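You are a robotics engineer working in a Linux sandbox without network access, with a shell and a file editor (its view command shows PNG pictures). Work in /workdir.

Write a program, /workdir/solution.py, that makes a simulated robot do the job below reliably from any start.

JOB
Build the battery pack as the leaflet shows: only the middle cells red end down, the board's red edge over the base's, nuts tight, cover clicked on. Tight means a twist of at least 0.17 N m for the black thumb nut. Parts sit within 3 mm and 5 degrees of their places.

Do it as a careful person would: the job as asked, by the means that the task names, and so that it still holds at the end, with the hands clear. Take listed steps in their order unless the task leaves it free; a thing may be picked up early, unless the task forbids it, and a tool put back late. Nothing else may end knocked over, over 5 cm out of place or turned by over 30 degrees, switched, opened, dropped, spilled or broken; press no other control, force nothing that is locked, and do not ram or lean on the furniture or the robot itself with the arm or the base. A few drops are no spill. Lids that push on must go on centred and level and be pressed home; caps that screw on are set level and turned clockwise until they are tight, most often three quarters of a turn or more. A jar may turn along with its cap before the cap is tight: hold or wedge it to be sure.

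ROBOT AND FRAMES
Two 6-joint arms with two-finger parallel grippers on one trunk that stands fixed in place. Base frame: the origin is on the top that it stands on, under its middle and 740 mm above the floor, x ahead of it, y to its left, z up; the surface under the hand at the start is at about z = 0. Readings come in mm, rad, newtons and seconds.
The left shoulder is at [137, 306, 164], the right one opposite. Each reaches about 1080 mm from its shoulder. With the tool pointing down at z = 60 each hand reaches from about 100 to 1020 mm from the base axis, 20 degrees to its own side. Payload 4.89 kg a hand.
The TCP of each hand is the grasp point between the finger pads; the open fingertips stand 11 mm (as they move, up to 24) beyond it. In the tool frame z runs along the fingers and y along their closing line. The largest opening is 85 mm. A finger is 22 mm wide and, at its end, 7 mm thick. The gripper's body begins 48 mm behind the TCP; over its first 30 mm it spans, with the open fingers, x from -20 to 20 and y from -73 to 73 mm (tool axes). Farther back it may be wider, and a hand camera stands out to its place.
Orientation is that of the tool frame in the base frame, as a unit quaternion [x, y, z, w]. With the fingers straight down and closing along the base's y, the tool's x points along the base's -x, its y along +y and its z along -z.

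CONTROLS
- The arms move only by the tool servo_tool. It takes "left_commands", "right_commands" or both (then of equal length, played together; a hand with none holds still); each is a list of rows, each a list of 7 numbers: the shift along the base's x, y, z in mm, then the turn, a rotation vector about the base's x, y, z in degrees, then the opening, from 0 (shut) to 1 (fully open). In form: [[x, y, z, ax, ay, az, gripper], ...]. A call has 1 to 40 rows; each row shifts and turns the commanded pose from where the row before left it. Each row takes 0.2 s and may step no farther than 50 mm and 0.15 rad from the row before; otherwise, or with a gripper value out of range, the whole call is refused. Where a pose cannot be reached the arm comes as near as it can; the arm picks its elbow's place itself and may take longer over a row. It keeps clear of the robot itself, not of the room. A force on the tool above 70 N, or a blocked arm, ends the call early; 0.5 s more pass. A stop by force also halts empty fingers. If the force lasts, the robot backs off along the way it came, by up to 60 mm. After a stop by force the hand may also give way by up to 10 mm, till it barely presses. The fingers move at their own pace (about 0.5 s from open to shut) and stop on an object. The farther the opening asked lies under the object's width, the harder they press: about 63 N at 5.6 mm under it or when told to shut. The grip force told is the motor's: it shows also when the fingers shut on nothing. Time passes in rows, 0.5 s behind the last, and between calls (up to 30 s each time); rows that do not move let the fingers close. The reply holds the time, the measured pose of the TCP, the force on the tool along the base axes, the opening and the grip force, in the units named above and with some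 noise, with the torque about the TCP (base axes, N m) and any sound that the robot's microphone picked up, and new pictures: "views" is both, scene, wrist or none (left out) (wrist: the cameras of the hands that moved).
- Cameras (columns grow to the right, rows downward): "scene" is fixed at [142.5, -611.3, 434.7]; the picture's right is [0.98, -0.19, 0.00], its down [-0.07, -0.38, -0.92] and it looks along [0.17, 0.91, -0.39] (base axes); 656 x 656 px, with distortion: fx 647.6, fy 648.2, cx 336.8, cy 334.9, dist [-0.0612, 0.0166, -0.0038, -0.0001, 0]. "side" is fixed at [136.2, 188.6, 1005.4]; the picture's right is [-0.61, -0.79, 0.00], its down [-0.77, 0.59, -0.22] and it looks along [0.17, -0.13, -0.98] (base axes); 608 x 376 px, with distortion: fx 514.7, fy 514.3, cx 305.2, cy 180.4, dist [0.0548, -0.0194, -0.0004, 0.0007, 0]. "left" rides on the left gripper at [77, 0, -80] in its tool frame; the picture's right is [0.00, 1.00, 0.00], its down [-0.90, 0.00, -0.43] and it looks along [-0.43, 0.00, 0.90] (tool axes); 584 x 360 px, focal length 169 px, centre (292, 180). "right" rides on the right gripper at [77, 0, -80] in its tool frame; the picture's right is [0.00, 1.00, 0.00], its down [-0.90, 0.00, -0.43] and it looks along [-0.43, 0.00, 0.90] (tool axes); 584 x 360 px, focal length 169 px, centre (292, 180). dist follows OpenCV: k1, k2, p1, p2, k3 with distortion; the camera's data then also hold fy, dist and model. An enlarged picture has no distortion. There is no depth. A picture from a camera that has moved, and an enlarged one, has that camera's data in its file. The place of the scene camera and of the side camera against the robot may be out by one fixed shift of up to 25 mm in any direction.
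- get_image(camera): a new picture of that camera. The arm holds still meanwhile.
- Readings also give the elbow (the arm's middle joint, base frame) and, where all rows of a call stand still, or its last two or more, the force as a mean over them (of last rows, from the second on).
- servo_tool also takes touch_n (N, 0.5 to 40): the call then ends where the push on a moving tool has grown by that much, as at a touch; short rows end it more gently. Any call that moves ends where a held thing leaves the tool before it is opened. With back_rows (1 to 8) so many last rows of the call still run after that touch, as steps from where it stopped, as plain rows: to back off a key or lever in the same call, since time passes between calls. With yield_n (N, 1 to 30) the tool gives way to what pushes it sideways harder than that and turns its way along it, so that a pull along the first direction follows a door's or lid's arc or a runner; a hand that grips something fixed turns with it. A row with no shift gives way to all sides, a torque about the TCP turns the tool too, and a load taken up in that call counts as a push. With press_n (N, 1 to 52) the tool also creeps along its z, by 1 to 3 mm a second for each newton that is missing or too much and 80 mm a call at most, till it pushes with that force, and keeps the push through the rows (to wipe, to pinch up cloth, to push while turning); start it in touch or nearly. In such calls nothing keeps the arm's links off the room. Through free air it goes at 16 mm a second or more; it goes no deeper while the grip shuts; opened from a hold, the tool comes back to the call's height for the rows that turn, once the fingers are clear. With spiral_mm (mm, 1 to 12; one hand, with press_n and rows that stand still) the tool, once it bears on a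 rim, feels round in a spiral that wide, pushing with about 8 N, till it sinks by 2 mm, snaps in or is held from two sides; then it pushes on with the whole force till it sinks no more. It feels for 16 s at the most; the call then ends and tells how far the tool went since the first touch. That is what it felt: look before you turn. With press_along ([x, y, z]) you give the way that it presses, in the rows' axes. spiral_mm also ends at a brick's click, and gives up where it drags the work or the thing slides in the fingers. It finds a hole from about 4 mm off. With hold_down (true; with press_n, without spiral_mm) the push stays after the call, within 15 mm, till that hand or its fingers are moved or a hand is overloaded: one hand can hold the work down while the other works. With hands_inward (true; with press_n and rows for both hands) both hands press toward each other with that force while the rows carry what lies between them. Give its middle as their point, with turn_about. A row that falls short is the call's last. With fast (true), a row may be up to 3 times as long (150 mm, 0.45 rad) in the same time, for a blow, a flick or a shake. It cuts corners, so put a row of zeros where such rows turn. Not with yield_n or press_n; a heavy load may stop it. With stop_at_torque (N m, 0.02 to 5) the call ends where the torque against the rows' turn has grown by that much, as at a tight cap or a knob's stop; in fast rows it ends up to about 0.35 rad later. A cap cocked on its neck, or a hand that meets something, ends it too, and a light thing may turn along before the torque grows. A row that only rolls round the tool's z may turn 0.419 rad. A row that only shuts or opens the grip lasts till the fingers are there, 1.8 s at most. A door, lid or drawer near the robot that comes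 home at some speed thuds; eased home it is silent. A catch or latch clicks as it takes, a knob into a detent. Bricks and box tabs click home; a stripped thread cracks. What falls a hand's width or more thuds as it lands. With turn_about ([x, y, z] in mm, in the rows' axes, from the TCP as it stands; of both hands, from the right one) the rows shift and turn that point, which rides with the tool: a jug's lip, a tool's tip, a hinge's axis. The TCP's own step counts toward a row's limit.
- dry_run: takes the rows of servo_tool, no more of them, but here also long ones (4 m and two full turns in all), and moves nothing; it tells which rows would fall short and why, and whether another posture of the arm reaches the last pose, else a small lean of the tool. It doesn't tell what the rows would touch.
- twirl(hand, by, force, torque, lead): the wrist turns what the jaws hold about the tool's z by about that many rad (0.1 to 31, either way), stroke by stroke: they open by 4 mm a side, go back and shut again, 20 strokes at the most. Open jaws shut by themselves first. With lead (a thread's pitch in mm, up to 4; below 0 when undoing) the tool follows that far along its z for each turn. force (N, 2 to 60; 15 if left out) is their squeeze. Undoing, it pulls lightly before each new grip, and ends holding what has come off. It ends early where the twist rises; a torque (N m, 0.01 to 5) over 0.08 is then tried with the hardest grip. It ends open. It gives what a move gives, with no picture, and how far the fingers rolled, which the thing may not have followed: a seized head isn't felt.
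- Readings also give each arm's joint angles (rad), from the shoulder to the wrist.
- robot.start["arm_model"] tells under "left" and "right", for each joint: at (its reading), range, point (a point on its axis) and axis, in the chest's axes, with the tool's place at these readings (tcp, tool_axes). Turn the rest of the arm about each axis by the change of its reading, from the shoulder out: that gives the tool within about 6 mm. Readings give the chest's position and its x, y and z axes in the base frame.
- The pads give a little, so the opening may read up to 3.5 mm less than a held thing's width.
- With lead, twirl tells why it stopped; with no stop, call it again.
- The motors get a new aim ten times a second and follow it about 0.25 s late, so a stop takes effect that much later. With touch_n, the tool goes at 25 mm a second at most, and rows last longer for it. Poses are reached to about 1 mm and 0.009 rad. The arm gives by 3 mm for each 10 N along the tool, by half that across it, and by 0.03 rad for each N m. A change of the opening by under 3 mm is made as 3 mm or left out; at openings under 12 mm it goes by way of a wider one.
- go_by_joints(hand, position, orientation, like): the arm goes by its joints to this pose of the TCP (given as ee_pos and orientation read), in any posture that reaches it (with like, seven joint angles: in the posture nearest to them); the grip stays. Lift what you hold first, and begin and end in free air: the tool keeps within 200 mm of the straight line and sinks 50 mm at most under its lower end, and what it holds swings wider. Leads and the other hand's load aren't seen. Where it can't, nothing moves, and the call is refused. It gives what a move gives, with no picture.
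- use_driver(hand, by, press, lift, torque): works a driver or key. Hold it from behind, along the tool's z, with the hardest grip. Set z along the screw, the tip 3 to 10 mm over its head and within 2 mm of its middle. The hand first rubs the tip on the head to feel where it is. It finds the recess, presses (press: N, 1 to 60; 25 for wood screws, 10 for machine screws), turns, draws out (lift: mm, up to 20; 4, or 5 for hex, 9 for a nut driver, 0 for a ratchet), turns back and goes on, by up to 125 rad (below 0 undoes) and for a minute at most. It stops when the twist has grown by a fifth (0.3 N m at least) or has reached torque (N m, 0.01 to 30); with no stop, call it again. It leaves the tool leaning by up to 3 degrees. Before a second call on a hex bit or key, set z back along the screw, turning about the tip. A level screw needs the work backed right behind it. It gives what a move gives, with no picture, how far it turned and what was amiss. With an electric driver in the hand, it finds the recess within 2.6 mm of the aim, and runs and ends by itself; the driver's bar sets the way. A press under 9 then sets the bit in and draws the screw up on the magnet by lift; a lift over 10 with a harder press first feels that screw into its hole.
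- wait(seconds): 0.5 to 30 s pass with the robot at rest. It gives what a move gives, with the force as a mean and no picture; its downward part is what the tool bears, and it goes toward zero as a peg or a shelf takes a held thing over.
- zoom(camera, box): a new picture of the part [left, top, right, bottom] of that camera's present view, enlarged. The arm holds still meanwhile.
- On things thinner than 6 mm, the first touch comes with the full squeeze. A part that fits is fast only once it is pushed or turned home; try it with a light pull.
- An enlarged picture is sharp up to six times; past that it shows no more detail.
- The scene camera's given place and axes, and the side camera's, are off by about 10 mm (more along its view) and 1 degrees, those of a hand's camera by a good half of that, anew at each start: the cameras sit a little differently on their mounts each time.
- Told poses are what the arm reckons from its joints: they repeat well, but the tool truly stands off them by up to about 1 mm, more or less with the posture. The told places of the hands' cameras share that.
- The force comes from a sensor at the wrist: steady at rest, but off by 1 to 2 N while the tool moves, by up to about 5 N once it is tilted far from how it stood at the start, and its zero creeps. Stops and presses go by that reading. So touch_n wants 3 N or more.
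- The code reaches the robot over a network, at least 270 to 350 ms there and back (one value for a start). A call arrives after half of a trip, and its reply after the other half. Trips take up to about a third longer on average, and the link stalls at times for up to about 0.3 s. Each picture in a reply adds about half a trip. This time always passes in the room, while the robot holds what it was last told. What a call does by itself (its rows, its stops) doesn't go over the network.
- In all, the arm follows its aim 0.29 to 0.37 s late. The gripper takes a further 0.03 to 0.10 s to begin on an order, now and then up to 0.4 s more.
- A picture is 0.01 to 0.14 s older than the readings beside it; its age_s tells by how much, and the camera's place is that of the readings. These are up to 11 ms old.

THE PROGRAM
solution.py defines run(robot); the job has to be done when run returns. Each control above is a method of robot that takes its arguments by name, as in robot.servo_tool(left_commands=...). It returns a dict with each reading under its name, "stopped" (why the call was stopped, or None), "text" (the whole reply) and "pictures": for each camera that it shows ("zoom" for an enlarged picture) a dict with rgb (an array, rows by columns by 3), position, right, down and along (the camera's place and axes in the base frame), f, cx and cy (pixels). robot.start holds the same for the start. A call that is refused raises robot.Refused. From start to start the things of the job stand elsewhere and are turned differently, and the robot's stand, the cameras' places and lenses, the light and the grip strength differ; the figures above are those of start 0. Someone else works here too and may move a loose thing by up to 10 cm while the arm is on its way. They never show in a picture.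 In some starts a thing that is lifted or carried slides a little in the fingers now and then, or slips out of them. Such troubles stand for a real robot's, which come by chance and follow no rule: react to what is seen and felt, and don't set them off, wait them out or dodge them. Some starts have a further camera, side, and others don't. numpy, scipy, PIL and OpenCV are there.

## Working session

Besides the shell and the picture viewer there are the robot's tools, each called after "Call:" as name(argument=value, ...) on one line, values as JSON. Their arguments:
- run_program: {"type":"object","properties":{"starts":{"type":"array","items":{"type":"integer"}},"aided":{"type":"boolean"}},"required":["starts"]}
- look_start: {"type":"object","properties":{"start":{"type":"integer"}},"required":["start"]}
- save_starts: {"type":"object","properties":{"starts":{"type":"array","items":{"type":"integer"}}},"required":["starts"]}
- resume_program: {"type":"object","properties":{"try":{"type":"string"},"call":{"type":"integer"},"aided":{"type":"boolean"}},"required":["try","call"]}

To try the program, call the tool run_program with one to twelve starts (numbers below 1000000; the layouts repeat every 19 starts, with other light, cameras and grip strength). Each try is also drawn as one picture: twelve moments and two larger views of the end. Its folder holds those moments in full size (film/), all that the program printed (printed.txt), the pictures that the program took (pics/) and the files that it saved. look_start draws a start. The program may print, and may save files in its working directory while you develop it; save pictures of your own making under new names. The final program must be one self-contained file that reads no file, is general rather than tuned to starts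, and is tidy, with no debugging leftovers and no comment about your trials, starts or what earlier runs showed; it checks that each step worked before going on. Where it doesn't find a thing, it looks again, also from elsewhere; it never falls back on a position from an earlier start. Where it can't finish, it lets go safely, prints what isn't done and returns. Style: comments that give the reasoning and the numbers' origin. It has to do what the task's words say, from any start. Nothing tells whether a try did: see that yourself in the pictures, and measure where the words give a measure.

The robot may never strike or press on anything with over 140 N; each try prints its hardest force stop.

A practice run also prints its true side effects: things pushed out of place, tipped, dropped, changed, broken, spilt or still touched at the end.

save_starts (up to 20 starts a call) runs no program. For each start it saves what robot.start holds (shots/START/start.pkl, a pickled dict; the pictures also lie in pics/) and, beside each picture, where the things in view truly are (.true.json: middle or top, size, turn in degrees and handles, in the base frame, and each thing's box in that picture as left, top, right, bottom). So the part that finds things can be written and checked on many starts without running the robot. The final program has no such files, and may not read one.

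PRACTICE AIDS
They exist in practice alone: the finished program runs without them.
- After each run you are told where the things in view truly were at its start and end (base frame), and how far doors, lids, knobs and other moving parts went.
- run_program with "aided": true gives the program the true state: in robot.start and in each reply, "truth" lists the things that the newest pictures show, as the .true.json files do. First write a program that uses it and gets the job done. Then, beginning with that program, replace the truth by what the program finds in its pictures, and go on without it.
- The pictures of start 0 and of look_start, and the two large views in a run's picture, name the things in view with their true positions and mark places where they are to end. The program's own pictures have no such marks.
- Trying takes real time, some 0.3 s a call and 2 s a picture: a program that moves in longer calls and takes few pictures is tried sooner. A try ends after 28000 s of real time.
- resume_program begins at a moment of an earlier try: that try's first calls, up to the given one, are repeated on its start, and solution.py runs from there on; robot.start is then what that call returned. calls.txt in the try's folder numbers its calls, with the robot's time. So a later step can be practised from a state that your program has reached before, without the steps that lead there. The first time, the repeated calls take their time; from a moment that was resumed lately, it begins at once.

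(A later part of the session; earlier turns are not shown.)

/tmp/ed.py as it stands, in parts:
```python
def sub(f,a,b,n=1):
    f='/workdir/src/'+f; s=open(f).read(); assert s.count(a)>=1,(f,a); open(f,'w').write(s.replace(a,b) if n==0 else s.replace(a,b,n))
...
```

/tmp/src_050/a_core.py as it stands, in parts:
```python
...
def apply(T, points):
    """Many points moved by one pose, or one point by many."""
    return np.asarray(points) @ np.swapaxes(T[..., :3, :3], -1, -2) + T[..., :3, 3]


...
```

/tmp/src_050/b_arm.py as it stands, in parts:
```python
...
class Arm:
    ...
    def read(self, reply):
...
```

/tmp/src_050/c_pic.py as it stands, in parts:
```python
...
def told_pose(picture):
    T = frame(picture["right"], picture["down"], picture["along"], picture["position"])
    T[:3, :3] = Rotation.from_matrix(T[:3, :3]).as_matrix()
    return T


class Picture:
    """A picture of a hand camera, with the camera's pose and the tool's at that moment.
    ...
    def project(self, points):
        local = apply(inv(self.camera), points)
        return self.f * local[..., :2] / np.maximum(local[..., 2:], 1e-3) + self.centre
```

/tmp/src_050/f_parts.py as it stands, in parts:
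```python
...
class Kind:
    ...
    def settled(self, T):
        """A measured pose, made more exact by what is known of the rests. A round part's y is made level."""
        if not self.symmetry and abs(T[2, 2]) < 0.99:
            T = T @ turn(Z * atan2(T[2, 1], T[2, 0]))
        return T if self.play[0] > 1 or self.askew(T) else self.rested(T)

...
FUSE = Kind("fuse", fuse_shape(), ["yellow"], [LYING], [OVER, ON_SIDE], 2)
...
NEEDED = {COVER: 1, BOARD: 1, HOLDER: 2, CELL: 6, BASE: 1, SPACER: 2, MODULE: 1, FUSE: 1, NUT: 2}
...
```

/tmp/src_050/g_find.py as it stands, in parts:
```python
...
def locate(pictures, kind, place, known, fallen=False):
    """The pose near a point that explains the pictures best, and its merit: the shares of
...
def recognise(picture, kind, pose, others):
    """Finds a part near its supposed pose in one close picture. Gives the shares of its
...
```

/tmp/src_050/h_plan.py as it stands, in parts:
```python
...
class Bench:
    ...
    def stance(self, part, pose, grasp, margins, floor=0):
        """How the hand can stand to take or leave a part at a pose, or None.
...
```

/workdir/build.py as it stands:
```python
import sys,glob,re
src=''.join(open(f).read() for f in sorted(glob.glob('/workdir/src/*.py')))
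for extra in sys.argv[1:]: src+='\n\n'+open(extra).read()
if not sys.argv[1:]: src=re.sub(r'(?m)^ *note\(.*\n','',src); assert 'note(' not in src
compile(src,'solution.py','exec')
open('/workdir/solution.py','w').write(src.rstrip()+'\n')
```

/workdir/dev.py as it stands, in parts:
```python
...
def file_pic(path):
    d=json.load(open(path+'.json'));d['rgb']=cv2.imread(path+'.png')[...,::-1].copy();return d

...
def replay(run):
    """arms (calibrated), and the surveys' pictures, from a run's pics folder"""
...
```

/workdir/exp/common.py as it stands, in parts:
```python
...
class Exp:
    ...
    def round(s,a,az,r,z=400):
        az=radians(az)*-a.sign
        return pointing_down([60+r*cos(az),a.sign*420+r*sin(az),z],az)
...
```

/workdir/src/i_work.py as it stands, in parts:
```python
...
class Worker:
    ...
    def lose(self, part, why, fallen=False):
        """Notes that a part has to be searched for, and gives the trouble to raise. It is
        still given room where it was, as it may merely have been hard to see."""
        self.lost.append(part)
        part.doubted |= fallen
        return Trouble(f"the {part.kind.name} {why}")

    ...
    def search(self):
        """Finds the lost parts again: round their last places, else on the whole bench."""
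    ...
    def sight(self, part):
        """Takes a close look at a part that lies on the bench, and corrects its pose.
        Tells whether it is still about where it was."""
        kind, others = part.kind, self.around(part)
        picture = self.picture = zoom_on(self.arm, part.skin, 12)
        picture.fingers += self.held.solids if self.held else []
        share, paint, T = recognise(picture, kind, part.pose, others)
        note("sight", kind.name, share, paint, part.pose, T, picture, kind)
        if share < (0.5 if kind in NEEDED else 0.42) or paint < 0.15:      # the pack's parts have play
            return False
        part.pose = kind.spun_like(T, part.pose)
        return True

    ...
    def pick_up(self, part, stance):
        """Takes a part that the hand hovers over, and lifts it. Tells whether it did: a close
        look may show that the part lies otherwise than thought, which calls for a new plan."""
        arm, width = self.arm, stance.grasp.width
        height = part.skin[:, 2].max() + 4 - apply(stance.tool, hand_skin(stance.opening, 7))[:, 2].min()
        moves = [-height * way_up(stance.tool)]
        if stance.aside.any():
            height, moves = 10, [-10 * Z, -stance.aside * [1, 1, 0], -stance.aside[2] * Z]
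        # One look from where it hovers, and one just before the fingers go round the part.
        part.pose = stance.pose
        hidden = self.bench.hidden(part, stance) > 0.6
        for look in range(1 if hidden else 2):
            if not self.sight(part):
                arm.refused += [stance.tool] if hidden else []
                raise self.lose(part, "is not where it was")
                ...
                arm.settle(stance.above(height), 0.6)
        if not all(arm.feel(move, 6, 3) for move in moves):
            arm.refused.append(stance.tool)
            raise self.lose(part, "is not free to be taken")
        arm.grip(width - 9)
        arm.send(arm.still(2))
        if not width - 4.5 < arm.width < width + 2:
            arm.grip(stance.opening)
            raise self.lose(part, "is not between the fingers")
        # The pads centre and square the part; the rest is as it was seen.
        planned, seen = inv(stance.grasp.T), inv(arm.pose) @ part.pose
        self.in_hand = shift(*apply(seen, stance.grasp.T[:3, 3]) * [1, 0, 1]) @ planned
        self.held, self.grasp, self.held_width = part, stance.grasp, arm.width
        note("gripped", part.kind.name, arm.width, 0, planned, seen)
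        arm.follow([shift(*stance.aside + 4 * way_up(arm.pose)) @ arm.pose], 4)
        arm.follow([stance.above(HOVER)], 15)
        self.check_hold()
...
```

View /tmp/m.png

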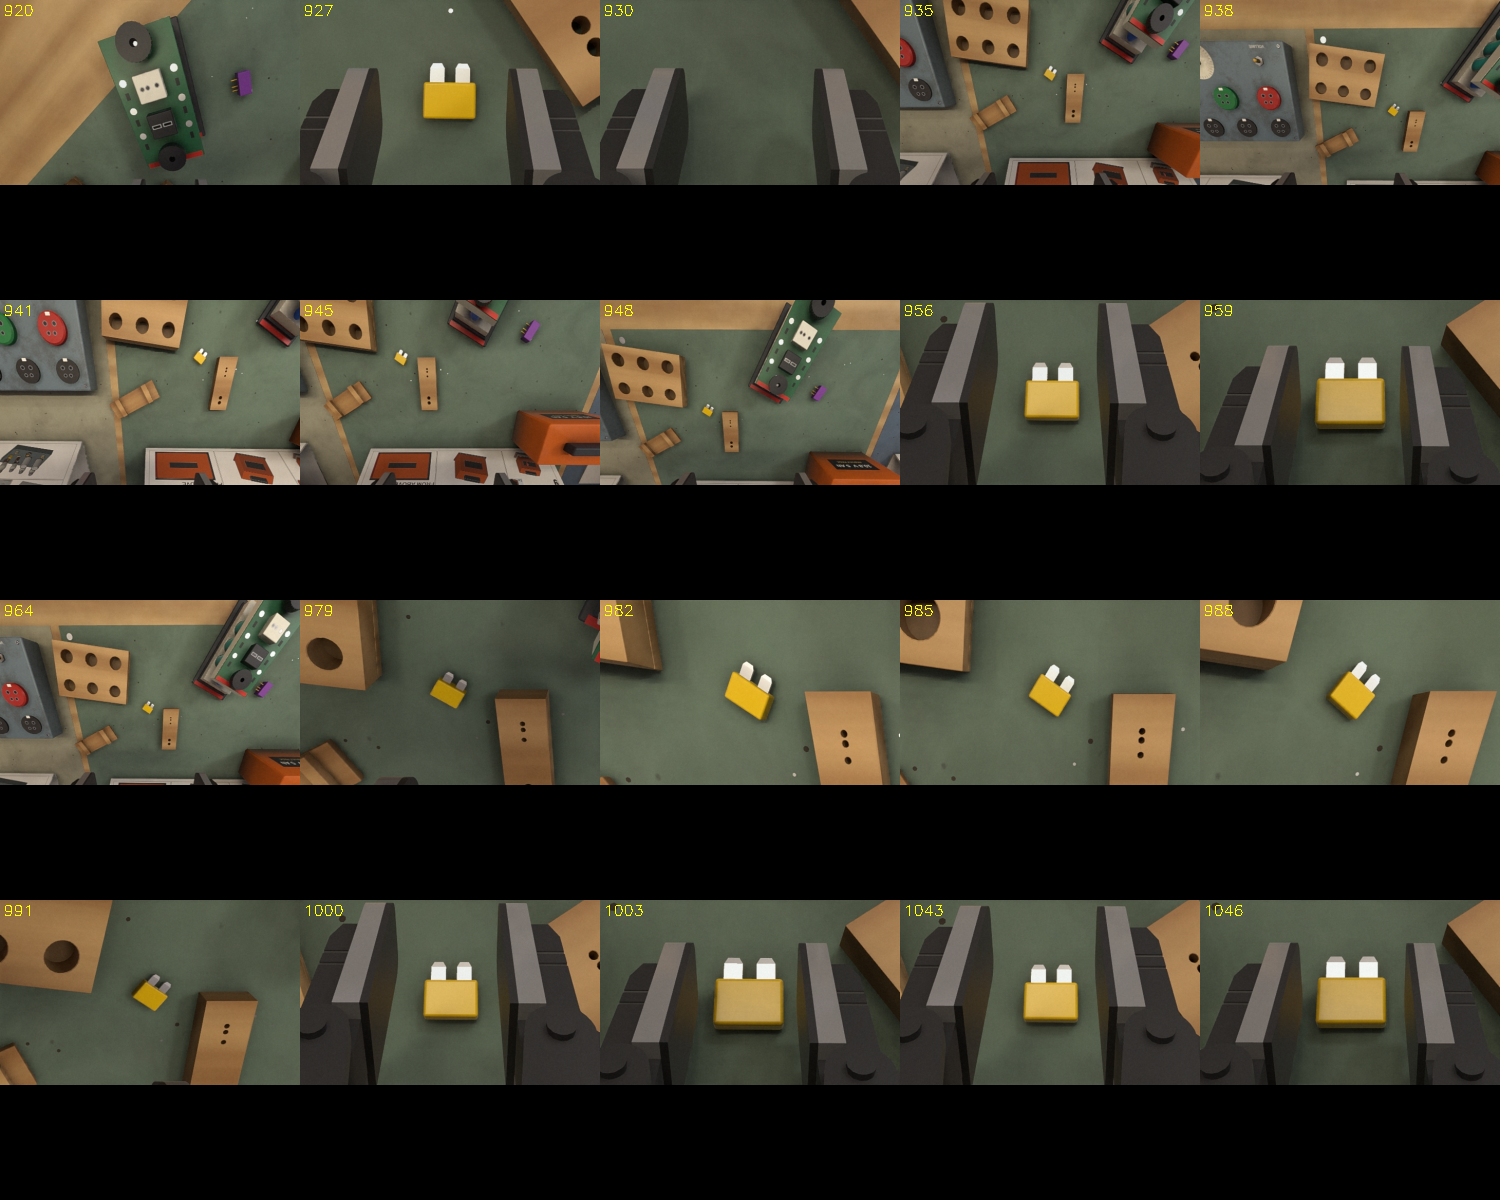

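```bash
cd /workdir && export OMP_NUM_THREADS=1 && cat > /tmp/a.py <<'E'
exec(open('dev.py').read())
arms,pics=replay('050_start203')
a=arms[0]
P=lambda i: file_pic(f'/workdir/runs/050_start203/pics/{i}_zoom')
def pic(i,w):
    d=P(i); a.pose=told_pose(d)@inv(a.told_mount); a.width=w; return Picture(a,d)
cl=[pic(i,85) for i in (979,982,985,988,991)]
m,T=locate(cl,FUSE,np.array([350,-84,3.]),[],True); print(m,T[:3,3]); T=FUSE.settled(T)
for i in (956,959,1000,1003,1043,1046):
    p=pic(i,33); s,pa,T2=recognise(p,FUSE,T,[]); uv=p.project(apply(T2,FUSE.blot)[None])[0].astype(int)
    print(i,round(s,2),round(pa,2),T2[:3,3].round(1),P(i)['rgb'][uv[1],uv[0]])
E
python - < /tmp/a.py; sed -n '/^USUAL_WHITE/,/^class Picture/p' src/c_pic.py; grep -n "PAINTS" -B3 -A12 src/c_pic.py | sed -n 1,30p;  sed -n '/def likeness/,/^    def /p' src/c_pic.py; grep -n "refused" src/*.py
```

```text
2.2566481442993584 [346.99 -82.13   3.46]
956 0.92 0.77 [347.5 -82.    2.8] [216 178  91]
959 0.93 0.11 [347.5 -82.    2.8] [197 164  97]
1000 0.92 0.76 [347.6 -82.    2.8] [219 183  94]
1003 0.94 0.09 [347.5 -82.1   2.8] [195 163  96]
1043 0.92 0.79 [347.7 -81.9   2.8] [220 182  92]
1046 0.93 0.1 [347.3 -82.    2.8] [196 163  95]
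USUAL_WHITE = 0.055 + 0.04j      # where white lies on that plane, in the light they were measured in


def chroma_of(rgb):
    red, green, blue = np.moveaxis(np.log(rgb + 10), -1, 0)
    return (2 * red - green - blue) / 6 ** 0.5 + 1j * (green - blue) / 2 ** 0.5


def colour_cast(pictures):
    """How far a camera's white is off. The brightest greyish things are paper and white plastic."""
    rgb = np.vstack([picture.smooth[::8, ::8].reshape(-1, 3) for picture in pictures])
    rgb = rgb[(abs(chroma_of(rgb) - USUAL_WHITE) < 0.25) & (rgb.max(axis=1) < 245)]
    light = rgb.sum(axis=1)
    return complex(np.mean(chroma_of(rgb[light >= np.percentile(light, 93)]))) - USUAL_WHITE


def ramp(value, middle, width):
    """Goes from 0 to 1 as the value passes the middle."""
    return np.clip(0.5 + (value - middle) / width, 0, 1)


def told_pose(picture):
    T = frame(picture["right"], picture["down"], picture["along"], picture["position"])
    T[:3, :3] = Rotation.from_matrix(T[:3, :3]).as_matrix()
    return T


class Picture:
6-# The parts' paints: hue and its tolerance in degrees, and the least saturation, on a plane
7-# of logarithmic colour ratios that shadows hardly change. The bench's wood and mats stay
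8-# under these saturations.
9:PAINTS = {"red": (6, 16, 0.42), "orange": (29, 12, 0.62), "yellow": (55, 11, 0.52), "green": (140, 19, 0.24),
10-          "teal": (169, 17, 0.25), "blue": (-137, 27, 0.34), "purple": (-70, 25, 0.27)}
11-USUAL_WHITE = 0.055 + 0.04j      # where white lies on that plane, in the light they were measured in
12-
13-
14-def chroma_of(rgb):
15-    red, green, blue = np.moveaxis(np.log(rgb + 10), -1, 0)
16-    return (2 * red - green - blue) / 6 ** 0.5 + 1j * (green - blue) / 2 ** 0.5
17-
18-
19-def colour_cast(pictures):
20-    """How far a camera's white is off. The brightest greyish things are paper and white plastic."""
21-    rgb = np.vstack([picture.smooth[::8, ::8].reshape(-1, 3) for picture in pictures])
--
83-
84-    def judge(self, colour):
85-        chroma = chroma_of(self.smooth) - self.arm.cast
86:        if colour in PAINTS:
87:            hue, tolerance, saturation = PAINTS[colour]
88-            off = abs(np.angle(chroma * np.exp(-1j * radians(hue)), deg=True))
89-            return ramp(abs(chroma), saturation, 0.12) * ramp(-off, -tolerance, 10)
90-        grey = ramp(-abs(chroma), -0.22, 0.12)
91-        if colour == "grey":
92-            return grey
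93-        # Exposure differs, so white and black are judged against the picture's median.
94-        light = np.log(self.smooth + 10).mean(axis=2)
95-        light = (light - np.median(light[::4, ::4])) * (1 if colour in ("white", "not dark") else -1)
    def likeness(self, colour):
        """For each pixel, from 0 to 1, how well it agrees with a named colour."""
        return self.likeness_in_bytes(colour) * np.float32(1 / 255)

    @lru_cache(140)
    def likeness_in_bytes(self, colour):
src/b_arm.py:42:        self.refused = []                    # poses that proved out of its reach
src/b_arm.py:58:                self.refused.append(self.pose)
src/b_arm.py:226:    def was_refused(self, T):
src/b_arm.py:227:        return any(norm(T[:2, 3] - other[:2, 3]) < 15 and angle_between(T, other) < 0.15 for other in self.refused)
src/i_work.py:257:                arm.refused += [stance.tool] if hidden else []
src/i_work.py:266:            arm.refused.append(stance.tool)
src/i_zplan.py:55:            self.reached[arm, stance] = way if fits and not arm.was_refused(stance.tool) else None
src/i_zplan.py:59:            arm.refused += [] if way else [stance.tool]
```

```bash
cd /workdir && cat > /tmp/a.py <<'E'
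exec(open('/tmp/ed.py').read())
sub('i_work.py','''        if share < (0.5 if kind in NEEDED else 0.42) or paint < 0.15:      # the pack's parts have play
            return False''','''        # The pack's parts have play, which costs edges. Glare can pale the paint of a flat top.
        if share < (0.5 if kind in NEEDED else 0.42) or paint < 0.15 and share < 0.85:
            return False''')
sub('i_work.py','''        look may show that the part lies otherwise than thought, which calls for a new plan."""
        arm, width''','''        look may show that the part lies otherwise than thought, which calls for a new plan."""
        def missed(why, by_stance):      # after a search, a miss is put down to the stance as well
            arm.refused += [stance.tool] if by_stance or part.doubted else []
            return self.lose(part, why)
        arm, width''')
sub('i_work.py','''                arm.refused += [stance.tool] if hidden else []
                raise self.lose(part, "is not where it was")''','''                raise missed("is not where it was", hidden)''')
sub('i_work.py','''            arm.refused.append(stance.tool)
            raise self.lose(part, "is not free to be taken")''','''            raise missed("is not free to be taken", True)''')
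sub('i_work.py','''            raise self.lose(part, "is not between the fingers")''','''            raise missed("is not between the fingers", False)''')
E
python - < /tmp/a.py; grep -n "doubted" src/*.py; grep -h "^sight" runs/04[3-9]_*/notes.txt | awk '$4<0.15' | cut -c1-70 | sort -k3 -n | tail -12; grep -h "^sight" runs/049_*/notes.txt | head -3
```

```text
src/f_parts.py:196:        self.doubted = False     # whether it may lie anyhow
src/f_parts.py:208:        return self.doubted and (self.kind.askew(self.pose) or self.kind.tilt(self.pose) > 0.4)
src/i_work.py:131:        part.doubted |= fallen
src/i_work.py:144:        if kind not in HOLDS or plain and not part.doubted:
src/i_work.py:175:            part.pose, part.doubted = pose, True      # if it is lost again, this was a mistake
src/i_work.py:249:            arm.refused += [stance.tool] if by_stance or part.doubted else []
```

```bash
cd /workdir && grep -h " sight " runs/049_*/notes.txt | head -3; cat runs/0[34]*/notes.txt 2>/dev/null | grep " sight " | python -c "
import sys,re
rows=[]
for l in sys.stdin:
    m=re.search(r'sight (\w+) ([\d.]+) ([\d.]+)',l)
    if m: rows.append((m[1],float(m[2]),float(m[3])))
print(len(rows))
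print(sorted([r for r in rows if r[2]<0.3],key=lambda r:-r[1])[:40])
"
```

```text
191 222s w248 sight base 0.91 1.00 at [172.8 217.1   0.1] d [-0.49 -0.69  0.13] r [ 0.28 -0.07 -0.06]
194 226s w250 sight base 0.92 1.00 at [172.8 217.2   0.1] d [ 0.07  0.09 -0.03] r [ 0.13 -0.01 -0.01]
209 258s w273 sight base 0.92 0.99 at [198.2 249.    0.1] d [-0.3   0.63 -1.12] r [ 0.7  -0.15 -0.21]
4051
[('cell', 0.95, 0.25), ('cell', 0.94, 0.0), ('cell', 0.92, 0.2), ('cell', 0.91, 0.25), ('cell', 0.91, 0.16), ('cell', 0.91, 0.26), ('cell', 0.58, 0.0), ('module', 0.5, 0.0), ('module', 0.45, 0.0), ('module', 0.37, 0.0), ('spacer', 0.31, 0.0), ('fuse', 0.29, 0.0), ('fuse', 0.26, 0.0), ('module', 0.26, 0.0), ('spacer', 0.25, 0.0), ('cell', 0.25, 0.04), ('cell', 0.25, 0.03), ('module', 0.24, 0.0), ('spacer', 0.23, 0.0), ('spacer', 0.19, 0.0), ('nut', 0.0, 0.0), ('nut', 0.0, 0.0), ('nut', 0.0, 0.0), ('nut', 0.0, 0.0), ('nut', 0.0, 0.0), ('nut', 0.0, 0.0), ('nut', 0.0, 0.0)]
```

```bash
cd /workdir && grep -E -B2 -A3 " sight cell 0.9[0-9] 0\.(0|1|2)" runs/0[34]*/notes.txt | cut -c1-170 | head -50
```

```text
runs/041_start12/notes.txt-342 523s w575 chosen cell right 1 45 38 11.00 [44.57 -6.2   6.  ] 28 6.50
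runs/041_start12/notes.txt-344 536s w579 sight cell 0.84 0.47 at [78.1 -2.1  0.1] d [0.22 0.29 0.06] r [ 0.04 -0.12  0.72]
runs/041_start12/notes.txt:347 541s w582 sight cell 0.91 0.25 at [78.1 -2.   0.1] d [-0.08  0.08  0.03] r [0.01 0.07 0.  ]
runs/041_start12/notes.txt-352 553s w588 gripped cell 18.50 0.00 at [-32.8   0.3  57.1] d [-0.24  0.29  0.11] r [-0.07  0.06 -0.08]
runs/041_start12/notes.txt-357 563s w598 in hand cell0.67 0.67 0.00 at [219.5 270.3  55.2] d [ 0.32 -0.11  0.19] r [-0.02  0.26 -0.16]
runs/041_start12/notes.txt-364 579s w611 sight cell 0.58 0.00 at [221.  270.4  -0. ] d [ 0.4   0.06 -0.29] r [-0.18  0.16 -0.  ]
--
runs/041_start7/notes.txt-349 CHECKPOINT s03
runs/041_start7/notes.txt-353 517s w592 chosen cell right 0 0 38 11.00 [0. 0. 0.] 28 5.90
runs/041_start7/notes.txt:355 533s w595 sight cell 0.92 0.20 at [ 231.8 -135.7   71. ] d [0.28 0.26 0.02] r [-0.22  0.46 -0.  ]
runs/041_start7/notes.txt-358 537s w599 sight cell 0.96 0.59 at [ 232.  -135.8   71. ] d [ 0.21 -0.14 -0.01] r [-0.06  0.01  0.72]
runs/041_start7/notes.txt-361 544s w603 gripped cell 18.40 0.00 at [ 0.7 -0.4  9.2] d [ 0.68 -0.43 -0.32] r [0.13 0.16 0.22]
runs/041_start7/notes.txt-366 552s w610 sight pack 0.74 0.90 at [181.2  34.2  -0.2] d [ 1.63  0.35 -0.24] r [ 0.04 -0.71 -0.09]
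--
runs/041_start7/notes.txt-384 CHECKPOINT s04
runs/041_start7/notes.txt-388 584s w650 chosen cell right 0 0 38 11.50 [0. 0. 0.] 21.50 1.90
runs/041_start7/notes.txt:390 597s w653 sight cell 0.91 0.16 at [ 283.4 -216.3   71. ] d [-0.2   0.56  0.04] r [-0.41  0.33  1.16]
runs/041_start7/notes.txt-393 602s w656 sight cell 0.89 0.43 at [ 283.2 -216.3   71.1] d [-0.18 -0.03  0.04] r [0.04 0.3  0.8 ]
runs/041_start7/notes.txt-396 608s w661 gripped cell 18.00 0.00 at [0.8 0.2 9. ] d [ 0.83  0.24 -0.49] r [ 0.06  0.51 -0.02]
runs/041_start7/notes.txt-401 616s w669 sight pack 0.74 0.82 at [180.8  34.2  -0.2] d [-0.51  0.23 -0.01] r [ 0.09 -0.04  0.04]
--
runs/044_start19/notes.txt-387 CHECKPOINT s04
runs/044_start19/notes.txt-392 569s w728 chosen cell right 0 0 38 11.50 [0. 0. 0.] 21.50 1.90
runs/044_start19/notes.txt:394 573s w731 sight cell 0.91 0.26 at [217.3 -86.1  71. ] d [ 0.02 -0.12 -0.01] r [ 0.12 -0.29 -0.  ]
runs/044_start19/notes.txt-397 577s w735 sight cell 0.91 0.55 at [217.3 -86.1  71. ] d [ 0.04 -0.03 -0.  ] r [ 0.03  0.04 -0.  ]
runs/044_start19/notes.txt-400 583s w739 gripped cell 18.10 0.00 at [-0.2  0.2  9.9] d [-0.22  0.18  0.4 ] r [ 0.16 -0.08 -0.13]
runs/044_start19/notes.txt-405 590s w747 sight pack 0.69 0.87 at [252.1 119.4   0. ] d [-0.21 -0.11  0.11] r [ 0.02  0.13 -0.14]
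--
runs/045_start27/notes.txt-245 CHECKPOINT s03
runs/045_start27/notes.txt-250 388s w535 chosen cell right 0 0 30 6.70 [0. 0. 0.] 28 5.90
runs/045_start27/notes.txt:252 392s w538 sight cell 0.95 0.25 at [ 316.2 -242.2   71. ] d [0.86 0.39 0.04] r [-0.31  0.4   0.8 ]
runs/045_start27/notes.txt-255 397s w541 sight cell 0.93 0.64 at [ 316.1 -242.1   71.1] d [-0.03  0.09  0.03] r [-0.11  0.19  0.44]
runs/045_start27/notes.txt-258 403s w546 gripped cell 18.40 0.00 at [-0.2  0.8  9.5] d [-0.19  0.8   0.02] r [0.01 0.   0.07]
runs/045_start27/notes.txt-263 411s w555 sight pack 0.79 0.89 at [203.7   4.4   0. ] d [-0.07 -0.18  0.12] r [ 0.08 -0.05 -0.38]
--
runs/047_start36/notes.txt-594 973s w902 gripped cell 18.00 0.00 at [15.5 -0.7 14.6] d [-1.   -0.69 -0.42] r [0.24 0.19 0.16]
runs/047_start36/notes.txt-599 982s w912 in hand cell0.80 0.80 0.99 at [408.2 149.2 119.6] d [ 0.35  0.09 -0.04] r [ 0.1   1.94 -0.16]
runs/047_start36/notes.txt:606 998s w927 sight cell 0.94 0.00 at [408.5 151.2  65. ] d [-1.71  0.99 -0.47] r [-0.14  0.02  0.72]
runs/047_start36/notes.txt-606 998s w927 TROUBLE the cell may not have stayed as it was put
runs/047_start36/notes.txt-638 1073s w1023 suspect cell 1.74 0.00 at [409.  152.2  64.2] d [ 0.34  0.14 -0.26] r [ 0.21 -0.   -3.44]
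runs/047_start36/notes.txt-760 1232s w1135 suspect cell 2.12 0.00 at [407.4 151.   64.4] d [-0.36 -1.88 -0.64] r [  0.09   0.01 -38.67]
```

```bash
cd /workdir && python build.py && OMP_NUM_THREADS=1 python -c "import solution" && cp solution.py /tmp/final_051.py && diff /tmp/final_050.py solution.py
```

```text
1952c1952,1953
<         if share < (0.5 if kind in NEEDED else 0.42) or paint < 0.15:      # the pack's parts have play
---
>         # The pack's parts have play, which costs edges. Glare can pale the paint of a flat top.
>         if share < (0.5 if kind in NEEDED else 0.42) or paint < 0.15 and share < 0.85:
2006a2008,2010
>         def missed(why, by_stance):      # after a search, a miss is put down to the stance as well
>             arm.refused += [stance.tool] if by_stance or part.doubted else []
>             return self.lose(part, why)
2017,2018c2021
<                 arm.refused += [stance.tool] if hidden else []
<                 raise self.lose(part, "is not where it was")
---
>                 raise missed("is not where it was", hidden)
2026,2027c2029
<             arm.refused.append(stance.tool)
<             raise self.lose(part, "is not free to be taken")
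---
>             raise missed("is not free to be taken", True)
2032c2034
<             raise self.lose(part, "is not between the fingers")
---
>             raise missed("is not between the fingers", False)
```

Call:
run_program(starts=[203,211,212,213,214,215,216,217])

```text
start 203: the program ran to its end; ended at 1853 s after 1045 calls; force stops 0; side effects: none; picture: runs/051_start203/film.png
truly, at the start (base frame, mm): battery pack base middle [218.0, 52.0, 44.0], turned -3.0 degrees; cell holder middle [175.0, 196.0, 9.0], turned 112.0 degrees; cell holder middle [315.0, 253.0, 9.0], turned -116.0 degrees; teal cell middle [267.0, -183.0, 38.0], turned 83.0 degrees; teal cell middle [272.0, -141.0, 38.0], turned 153.0 degrees; teal cell middle [125.0, -89.0, 32.0], turned 151.0 degrees; teal cell middle [361.0, -86.0, 32.0], turned -78.0 degrees; teal cell middle [307.0, -230.0, 38.0], turned 3.0 degrees; teal cell middle [313.0, -189.0, 38.0], turned 73.0 degrees; blue spacer middle [251.0, -90.0, 15.0], turned -166.0 degrees; blue spacer middle [288.0, -59.0, 15.0], turned -81.0 degrees; green contact board middle [451.0, -189.0, 17.0], turned -149.0 degrees; black thumb nut middle [444.0, 107.0, 8.0], turned 85.0 degrees; black thumb nut middle [425.0, 16.0, 8.0], turned -158.0 degrees; yellow blade fuse middle [414.0, -89.0, 3.0], turned 146.0 degrees; purple balance module middle [314.0, 139.0, 7.0], turned -117.0 degrees
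truly, at the end (base frame, mm): battery pack base middle [255.0, 61.0, 44.0], turned -29.0 degrees; cell holder middle [255.0, 61.0, 23.0], turned 151.0 degrees; cell holder middle [255.0, 61.0, 70.0], turned 151.0 degrees; teal cell middle [284.0, 65.0, 46.0], turned 95.0 degrees; teal cell middle [263.0, 77.0, 46.0], turned 162.0 degrees; teal cell middle [225.0, 58.0, 46.0], turned 155.0 degrees; teal cell middle [242.0, 88.0, 46.0], turned -59.0 degrees; teal cell middle [246.0, 46.0, 46.0], turned -57.0 degrees; teal cell middle [267.0, 34.0, 46.0], turned 72.0 degrees; blue spacer middle [296.0, 38.0, 46.0], turned -134.0 degrees; blue spacer middle [214.0, 84.0, 46.0], turned -84.0 degrees; green contact board middle [255.0, 61.0, 86.0], turned -29.0 degrees; black thumb nut middle [296.0, 39.0, 89.0], turned 64.0 degrees; black thumb nut middle [214.0, 84.0, 89.0], turned 170.0 degrees; yellow blade fuse middle [269.0, 53.0, 95.0], turned -29.0 degrees; purple balance module middle [241.0, 69.0, 96.0], turned 151.0 degrees
The pack is built.

start 211: the program ran to its end; ended at 1764 s after 1032 calls; force stops 0; side effects: none; picture: runs/051_start211/film.png
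truly, at the start (base frame, mm): battery pack base middle [149.0, 152.0, 44.0], turned 85.0 degrees; cell holder middle [193.0, 298.0, 9.0], turned 179.0 degrees; cell holder middle [321.0, 293.0, 9.0], turned -102.0 degrees; teal cell middle [280.0, -116.0, 38.0], turned 89.0 degrees; teal cell middle [280.0, -74.0, 38.0], turned 159.0 degrees; teal cell middle [91.0, -113.0, 32.0], turned 41.0 degrees; teal cell middle [326.0, -75.0, 38.0], turned -61.0 degrees; teal cell middle [325.0, -159.0, 38.0], turned 9.0 degrees; teal cell middle [326.0, -117.0, 38.0], turned 79.0 degrees; blue spacer middle [280.0, 102.0, 15.0], turned 3.0 degrees; blue spacer middle [191.0, 30.0, 15.0], turned 12.0 degrees; green contact board middle [433.0, -106.0, 21.0], turned -92.0 degrees; black thumb nut middle [320.0, 170.0, 8.0], turned -49.0 degrees; black thumb nut middle [318.0, 80.0, 8.0], turned -168.0 degrees; yellow blade fuse middle [174.0, -80.0, 3.0], turned -103.0 degrees; purple balance module middle [241.0, 85.0, 7.0], turned 94.0 degrees
truly, at the end (base frame, mm): battery pack base middle [143.0, 154.0, 44.0], turned 77.0 degrees; cell holder middle [143.0, 154.0, 70.0], turned -103.0 degrees; cell holder middle [142.0, 154.0, 23.0], turned -103.0 degrees; teal cell middle [120.0, 135.0, 46.0], turned 103.0 degrees; teal cell middle [125.0, 158.0, 46.0], turned 146.0 degrees; teal cell middle [154.0, 127.0, 46.0], turned 37.0 degrees; teal cell middle [131.0, 181.0, 46.0], turned -64.0 degrees; teal cell middle [159.0, 150.0, 46.0], turned -28.0 degrees; teal cell middle [165.0, 173.0, 46.0], turned 84.0 degrees; blue spacer middle [154.0, 200.0, 46.0], turned -13.0 degrees; blue spacer middle [132.0, 108.0, 46.0], turned -1.0 degrees; green contact board middle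 [143.0, 154.0, 86.0], turned 77.0 degrees; black thumb nut middle [132.0, 109.0, 89.0], turned -119.0 degrees; black thumb nut middle [154.0, 200.0, 89.0], turned 101.0 degrees; yellow blade fuse middle [146.0, 170.0, 95.0], turned -103.0 degrees; purple balance module middle [139.0, 138.0, 96.0], turned -103.0 degrees
Trouble: the right arm did not get through: stopped in row 6 (right hand): the held thing left the tool; the commanded pose is now the measured one.
Trouble: the cover has slipped out.
The pack is built.

start 212: the program ran to its end; ended at 1884 s after 1082 calls; force stops 0; side effects: none; picture: runs/051_start212/film.png
truly, at the start (base frame, mm): battery pack base middle [216.0, 13.0, 44.0], turned -179.0 degrees; cell holder middle [118.0, 262.0, 9.0], turned 157.0 degrees; cell holder middle [288.0, 156.0, 9.0], turned -94.0 degrees; teal cell middle [205.0, -138.0, 38.0], turned 102.0 degrees; teal cell middle [196.0, -97.0, 38.0], turned 172.0 degrees; teal cell middle [19.0, -187.0, 32.0], turned -47.0 degrees; teal cell middle [241.0, -87.0, 38.0], turned -48.0 degrees; teal cell middle [258.0, -170.0, 38.0], turned 22.0 degrees; teal cell middle [250.0, -129.0, 38.0], turned 92.0 degrees; blue spacer middle [182.0, 114.0, 15.0], turned -176.0 degrees; blue spacer middle [207.0, 187.0, 15.0], turned 154.0 degrees; green contact board middle [403.0, -172.0, 17.0], turned 0.0 degrees; black thumb nut middle [425.0, 104.0, 8.0], turned 100.0 degrees; black thumb nut middle [316.0, 62.0, 8.0], turned 164.0 degrees; yellow blade fuse middle [318.0, -238.0, 3.0], turned -115.0 degrees; purple balance module middle [108.0, -127.0, 7.0], turned -3.0 degrees
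truly, at the end (base frame, mm): battery pack base middle [212.0, 20.0, 44.0], turned 174.0 degrees; cell holder middle [213.0, 20.0, 23.0], turned 174.0 degrees; cell holder middle [212.0, 20.0, 70.0], turned 174.0 degrees; teal cell middle [187.0, 5.0, 46.0], turned 83.0 degrees; teal cell middle [211.0, 3.0, 46.0], turned -163.0 degrees; teal cell middle [238.0, 35.0, 46.0], turned -44.0 degrees; teal cell middle [190.0, 40.0, 46.0], turned -64.0 degrees; teal cell middle [214.0, 37.0, 46.0], turned -21.0 degrees; teal cell middle [234.0, 0.0, 46.0], turned 80.0 degrees; blue spacer middle [166.0, 25.0, 46.0], turned 174.0 degrees; blue spacer middle [258.0, 15.0, 46.0], turned 149.0 degrees; green contact board middle [212.0, 21.0, 86.0], turned 174.0 degrees; black thumb nut middle [166.0, 25.0, 89.0], turned 63.0 degrees; black thumb nut middle [259.0, 15.0, 89.0], turned 69.0 degrees; yellow blade fuse middle [196.0, 23.0, 95.0], turned -6.0 degrees; purple balance module middle [228.0, 19.0, 96.0], turned -6.0 degrees
The pack is built.

start 213: the program ran to its end; ended at 2086 s after 1182 calls; force stops 0; side effects: none; picture: runs/051_start213/film.png
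truly, at the start (base frame, mm): battery pack base middle [291.0, 74.0, 44.0], turned -87.0 degrees; cell holder middle [122.0, 90.0, 9.0], turned 96.0 degrees; cell holder middle [283.0, 260.0, 9.0], turned 80.0 degrees; teal cell middle [281.0, -92.0, 38.0], turned 93.0 degrees; teal cell middle [279.0, -50.0, 38.0], turned 163.0 degrees; teal cell middle [196.0, -230.0, 32.0], turned 163.0 degrees; teal cell middle [325.0, -47.0, 38.0], turned -57.0 degrees; teal cell middle [329.0, -131.0, 38.0], turned 13.0 degrees; teal cell middle [327.0, -89.0, 38.0], turned 83.0 degrees; blue spacer middle [220.0, 55.0, 15.0], turned 84.0 degrees; blue spacer middle [199.0, -89.0, 15.0], turned 175.0 degrees; green contact board middle [413.0, -133.0, 21.0], turned -104.0 degrees; black thumb nut middle [385.0, 80.0, 8.0], turned 109.0 degrees; black thumb nut middle [493.0, 54.0, 8.0], turned -33.0 degrees; yellow blade fuse middle [434.0, 123.0, 3.0], turned -39.0 degrees; purple balance module middle [63.0, -86.0, 7.0], turned -93.0 degrees
truly, at the end (base frame, mm): battery pack base middle [291.0, 74.0, 44.0], turned -90.0 degrees; cell holder middle [290.0, 74.0, 70.0], turned 90.0 degrees; cell holder middle [290.0, 74.0, 23.0], turned 90.0 degrees; teal cell middle [308.0, 98.0, 46.0], turned 115.0 degrees; teal cell middle [308.0, 74.0, 46.0], turned 154.0 degrees; teal cell middle [308.0, 50.0, 46.0], turned 172.0 degrees; teal cell middle [273.0, 98.0, 46.0], turned -60.0 degrees; teal cell middle [273.0, 75.0, 46.0], turned 3.0 degrees; teal cell middle [273.0, 51.0, 46.0], turned 84.0 degrees; blue spacer middle [291.0, 27.0, 46.0], turned 134.0 degrees; blue spacer middle [290.0, 121.0, 46.0], turned 166.0 degrees; green contact board middle [291.0, 74.0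, 86.0], turned -90.0 degrees; black thumb nut middle [290.0, 27.0, 89.0], turned 15.0 degrees; black thumb nut middle [291.0, 121.0, 89.0], turned -110.0 degrees; yellow blade fuse middle [291.0, 58.0, 95.0], turned -90.0 degrees; purple balance module middle [291.0, 90.0, 96.0], turned 90.0 degrees
Trouble: the board has slipped out.
Trouble: the left arm did not get through: stopped in row 4 (left hand): the held thing left the tool; the commanded pose is now the measured one.
The pack is built.

start 214: the program ran to its end; ended at 2448 s after 1430 calls; force stops 1, the hardest at 70 N; side effects: none; picture: runs/051_start214/film.png
truly, at the start (base frame, mm): battery pack base middle [173.0, 218.0, 44.0], turned 46.0 degrees; cell holder middle [232.0, 414.0, 9.0], turned 65.0 degrees; cell holder middle [363.0, 395.0, 9.0], turned -90.0 degrees; teal cell middle [270.0, 50.0, 38.0], turned 90.0 degrees; teal cell middle [270.0, 92.0, 38.0], turned 160.0 degrees; teal cell middle [188.0, 36.0, 32.0], turned 144.0 degrees; teal cell middle [316.0, 92.0, 38.0], turned -60.0 degrees; teal cell middle [316.0, 8.0, 38.0], turned 10.0 degrees; teal cell middle [316.0, 50.0, 38.0], turned 80.0 degrees; blue spacer middle [308.0, 379.0, 15.0], turned 87.0 degrees; blue spacer middle [363.0, -48.0, 15.0], turned 160.0 degrees; green contact board middle [406.0, 67.0, 21.0], turned -78.0 degrees; black thumb nut middle [307.0, 154.0, 8.0], turned -77.0 degrees; black thumb nut middle [368.0, 243.0, 8.0], turned 67.0 degrees; yellow blade fuse middle [492.0, 133.0, 3.0], turned 17.0 degrees; purple balance module middle [132.0, 89.0, 7.0], turned 80.0 degrees
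truly, at the end (base frame, mm): battery pack base middle [200.0, 249.0, 44.0], turned 43.0 degrees; cell holder middle [200.0, 248.0, 23.0], turned 43.0 degrees; cell holder middle [200.0, 248.0, 70.0], turned -137.0 degrees; teal cell middle [171.0, 244.0, 46.0], turned 130.0 degrees; teal cell middle [188.0, 261.0, 46.0], turned 172.0 degrees; teal cell middle [205.0, 277.0, 46.0], turned 156.0 degrees; teal cell middle [229.0, 252.0, 46.0], turned -67.0 degrees; teal cell middle [212.0, 235.0, 46.0], turned -13.0 degrees; teal cell middle [195.0, 219.0, 46.0], turned 75.0 degrees; blue spacer middle [166.0, 216.0, 46.0], turned 107.0 degrees; blue spacer middle [234.0, 281.0, 46.0], turned 104.0 degrees; green contact board middle [200.0, 248.0, 86.0], turned 43.0 degrees; black thumb nut middle [166.0, 216.0, 89.0], turned -134.0 degrees; black thumb nut middle [234.0, 281.0, 89.0], turned 8.0 degrees; yellow blade fuse middle [212.0, 259.0, 95.0], turned -137.0 degrees; purple balance module middle [189.0, 237.0, 96.0], turned -137.0 degrees
Trouble: the holder is not between the fingers.
Trouble: the board has slipped out.
Trouble: the right arm did not get through: stopped in row 11 (right hand): the held thing left the tool; the commanded pose is now the measured one.
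Trouble: the module has slipped out.
Trouble: the module is not on the pack.
The pack is built.

start 215: the program ran to its end; ended at 2063 s after 1180 calls; force stops 0; side effects: none; picture: runs/051_start215/film.png
truly, at the start (base frame, mm): battery pack base middle [225.0, 55.0, 44.0], turned 2.0 degrees; cell holder middle [248.0, 303.0, 9.0], turned -105.0 degrees; cell holder middle [340.0, 172.0, 9.0], turned -92.0 degrees; teal cell middle [270.0, -100.0, 38.0], turned 90.0 degrees; teal cell middle [270.0, -58.0, 38.0], turned 160.0 degrees; teal cell middle [84.0, -60.0, 32.0], turned -10.0 degrees; teal cell middle [316.0, -58.0, 38.0], turned -60.0 degrees; teal cell middle [316.0, -142.0, 38.0], turned 10.0 degrees; teal cell middle [316.0, -100.0, 38.0], turned 80.0 degrees; blue spacer middle [153.0, 139.0, 15.0], turned -36.0 degrees; blue spacer middle [328.0, 263.0, 15.0], turned 90.0 degrees; green contact board middle [472.0, -135.0, 7.0], turned -88.0 degrees; black thumb nut middle [424.0, 81.0, 8.0], turned -130.0 degrees; black thumb nut middle [480.0, 96.0, 8.0], turned -99.0 degrees; yellow blade fuse middle [365.0, -36.0, 3.0], turned 4.0 degrees; purple balance module middle [471.0, 144.0, 7.0], turned 146.0 degrees
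truly, at the end (base frame, mm): battery pack base middle [266.0, 69.0, 44.0], turned -26.0 degrees; cell holder middle [267.0, 69.0, 70.0], turned -26.0 degrees; cell holder middle [267.0, 69.0, 23.0], turned -26.0 degrees; teal cell middle [281.0, 43.0, 46.0], turned 77.0 degrees; teal cell middle [274.0, 85.0, 46.0], turned 171.0 degrees; teal cell middle [296.0, 75.0, 46.0], turned -18.0 degrees; teal cell middle [238.0, 64.0, 46.0], turned -75.0 degrees; teal cell middle [259.0, 53.0, 46.0], turned 14.0 degrees; teal cell middle [253.0, 95.0, 46.0], turned 66.0 degrees; blue spacer middle [224.0, 89.0, 46.0], turned -42.0 degrees; blue spacer middle [308.0, 49.0, 46.0], turned 89.0 degrees; green contact board middle [267.0, 69.0, 86.0], turned -26.0 degrees; black thumb nut middle [224.0, 89.0, 89.0], turned 151.0 degrees; black thumb nut middle [309.0, 49.0, 89.0], turned -159.0 degrees; yellow blade fuse middle [281.0, 62.0, 95.0], turned -26.0 degrees; orange pack cover middle [266.0, 69.0, 73.0], turned -25.0 degrees
Trouble: the right arm did not get through: stopped in row 6 (right hand): the held thing left the tool; the commanded pose is now the measured one.
Trouble: the cell has slipped out.
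The pack is built.

start 216: the program ran to its end; ended at 1987 s after 1055 calls; force stops 0; side effects: none; picture: runs/051_start216/film.png
truly, at the start (base frame, mm): battery pack base middle [141.0, 26.0, 44.0], turned -141.0 degrees; cell holder middle [189.0, 277.0, 9.0], turned 175.0 degrees; cell holder middle [277.0, 168.0, 9.0], turned 90.0 degrees; teal cell middle [234.0, -178.0, 38.0], turned 94.0 degrees; teal cell middle [231.0, -136.0, 38.0], turned 164.0 degrees; teal cell middle [237.0, -220.0, 38.0], turned -126.0 degrees; teal cell middle [261.0, -45.0, 32.0], turned 98.0 degrees; teal cell middle [283.0, -216.0, 38.0], turned 14.0 degrees; teal cell middle [280.0, -174.0, 38.0], turned 84.0 degrees; blue spacer middle [123.0, -106.0, 15.0], turned -23.0 degrees; blue spacer middle [268.0, -8.0, 15.0], turned 149.0 degrees; green contact board middle [419.0, -90.0, 14.0], turned 105.0 degrees; black thumb nut middle [339.0, 84.0, 8.0], turned 94.0 degrees; black thumb nut middle [400.0, 97.0, 8.0], turned 175.0 degrees; yellow blade fuse middle [409.0, -264.0, 3.0], turned -101.0 degrees; purple balance module middle [167.0, -214.0, 7.0], turned 88.0 degrees
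truly, at the end (base frame, mm): battery pack base middle [179.0, 35.0, 44.0], turned -143.0 degrees; cell holder middle [180.0, 34.0, 23.0], turned -143.0 degrees; cell holder middle [179.0, 34.0, 70.0], turned 36.0 degrees; teal cell middle [189.0, 63.0, 46.0], turned 91.0 degrees; teal cell middle [169.0, 48.0, 46.0], turned 152.0 degrees; teal cell middle [209.0, 34.0, 46.0], turned -122.0 degrees; teal cell middle [171.0, 6.0, 46.0], turned 125.0 degrees; teal cell middle [190.0, 20.0, 46.0], turned -6.0 degrees; teal cell middle [150.0, 34.0, 46.0], turned 76.0 degrees; blue spacer middle [217.0, 63.0, 46.0], turned -4.0 degrees; blue spacer middle [142.0, 6.0, 46.0], turned 172.0 degrees; green contact board middle [180.0, 35.0, 86.0], turned -144.0 degrees; black thumb nut middle [142.0, 7.0, 89.0], turned 41.0 degrees; black thumb nut middle [217.0, 62.0, 89.0], turned 98.0 degrees; yellow blade fuse middle [167.0, 25.0, 95.0], turned 36.0 degrees; purple balance module middle [193.0, 44.0, 96.0], turned 36.0 degrees
The pack is built.

start 217: the program ran to its end; ended at 3235 s after 1698 calls; force stops 0; side effects: none; picture: runs/051_start217/film.png
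truly, at the start (base frame, mm): battery pack base middle [205.0, 2.0, 44.0], turned -177.0 degrees; cell holder middle [291.0, 170.0, 9.0], turned -90.0 degrees; cell holder middle [378.0, 113.0, 9.0], turned 98.0 degrees; teal cell middle [270.0, -200.0, 38.0], turned 90.0 degrees; teal cell middle [270.0, -158.0, 38.0], turned 160.0 degrees; teal cell middle [265.0, -290.0, 32.0], turned 160.0 degrees; teal cell middle [334.0, -26.0, 32.0], turned 180.0 degrees; teal cell middle [316.0, -242.0, 38.0], turned 10.0 degrees; teal cell middle [316.0, -200.0, 38.0], turned 80.0 degrees; blue spacer middle [121.0, 139.0, 15.0], turned -143.0 degrees; blue spacer middle [306.0, 52.0, 15.0], turned -99.0 degrees; green contact board middle [426.0, -186.0, 17.0], turned 10.0 degrees; black thumb nut middle [433.0, 15.0, 8.0], turned -111.0 degrees; black thumb nut middle [376.0, -26.0, 8.0], turned 91.0 degrees; yellow blade fuse middle [478.0, -316.0, 3.0], turned 92.0 degrees; purple balance module middle [118.0, -72.0, 7.0], turned 65.0 degrees
truly, at the end (base frame, mm): battery pack base middle [207.0, 5.0, 44.0], turned 179.0 degrees; cell holder middle [207.0, 6.0, 23.0], turned 179.0 degrees; cell holder middle [207.0, 6.0, 70.0], turned -1.0 degrees; teal cell middle [183.0, -11.0, 46.0], turned 111.0 degrees; teal cell middle [207.0, -11.0, 46.0], turned 120.0 degrees; teal cell middle [183.0, 23.0, 46.0], turned 137.0 degrees; teal cell middle [231.0, 23.0, 46.0], turned -155.0 degrees; teal cell middle [207.0, 23.0, 46.0], turned 34.0 degrees; teal cell middle [230.0, -12.0, 46.0], turned 40.0 degrees; blue spacer middle [160.0, 6.0, 46.0], turned 22.0 degrees; blue spacer middle [253.0, 5.0, 46.0], turned -101.0 degrees; green contact board middle [206.0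, 6.0, 86.0], turned 179.0 degrees; black thumb nut middle [254.0, 5.0, 89.0], turned -178.0 degrees; black thumb nut middle [160.0, 6.0, 89.0], turned 49.0 degrees; yellow blade fuse middle [190.0, 6.0, 95.0], turned -1.0 degrees; purple balance module middle [222.0, 6.0, 96.0], turned -1.0 degrees
Trouble: the right arm did not get through: stopped in row 6 (right hand): the held thing left the tool; the commanded pose is now the measured one.
Trouble: the cell has slipped out.
Trouble: the pack is not where it was.
Trouble: the right arm did not get through: stopped in row 5 (right hand): the held thing left the tool; the commanded pose is now the measured one.
Trouble: the board has slipped out.
Trouble: the nut does not get tight.
Trouble: the cover has slipped out.
Trouble: the right arm did not get through: stopped in row 4 (right hand): the held thing left the tool; the commanded pose is now the measured one.
Trouble: the cover is not free to be taken.
The pack is built.
```

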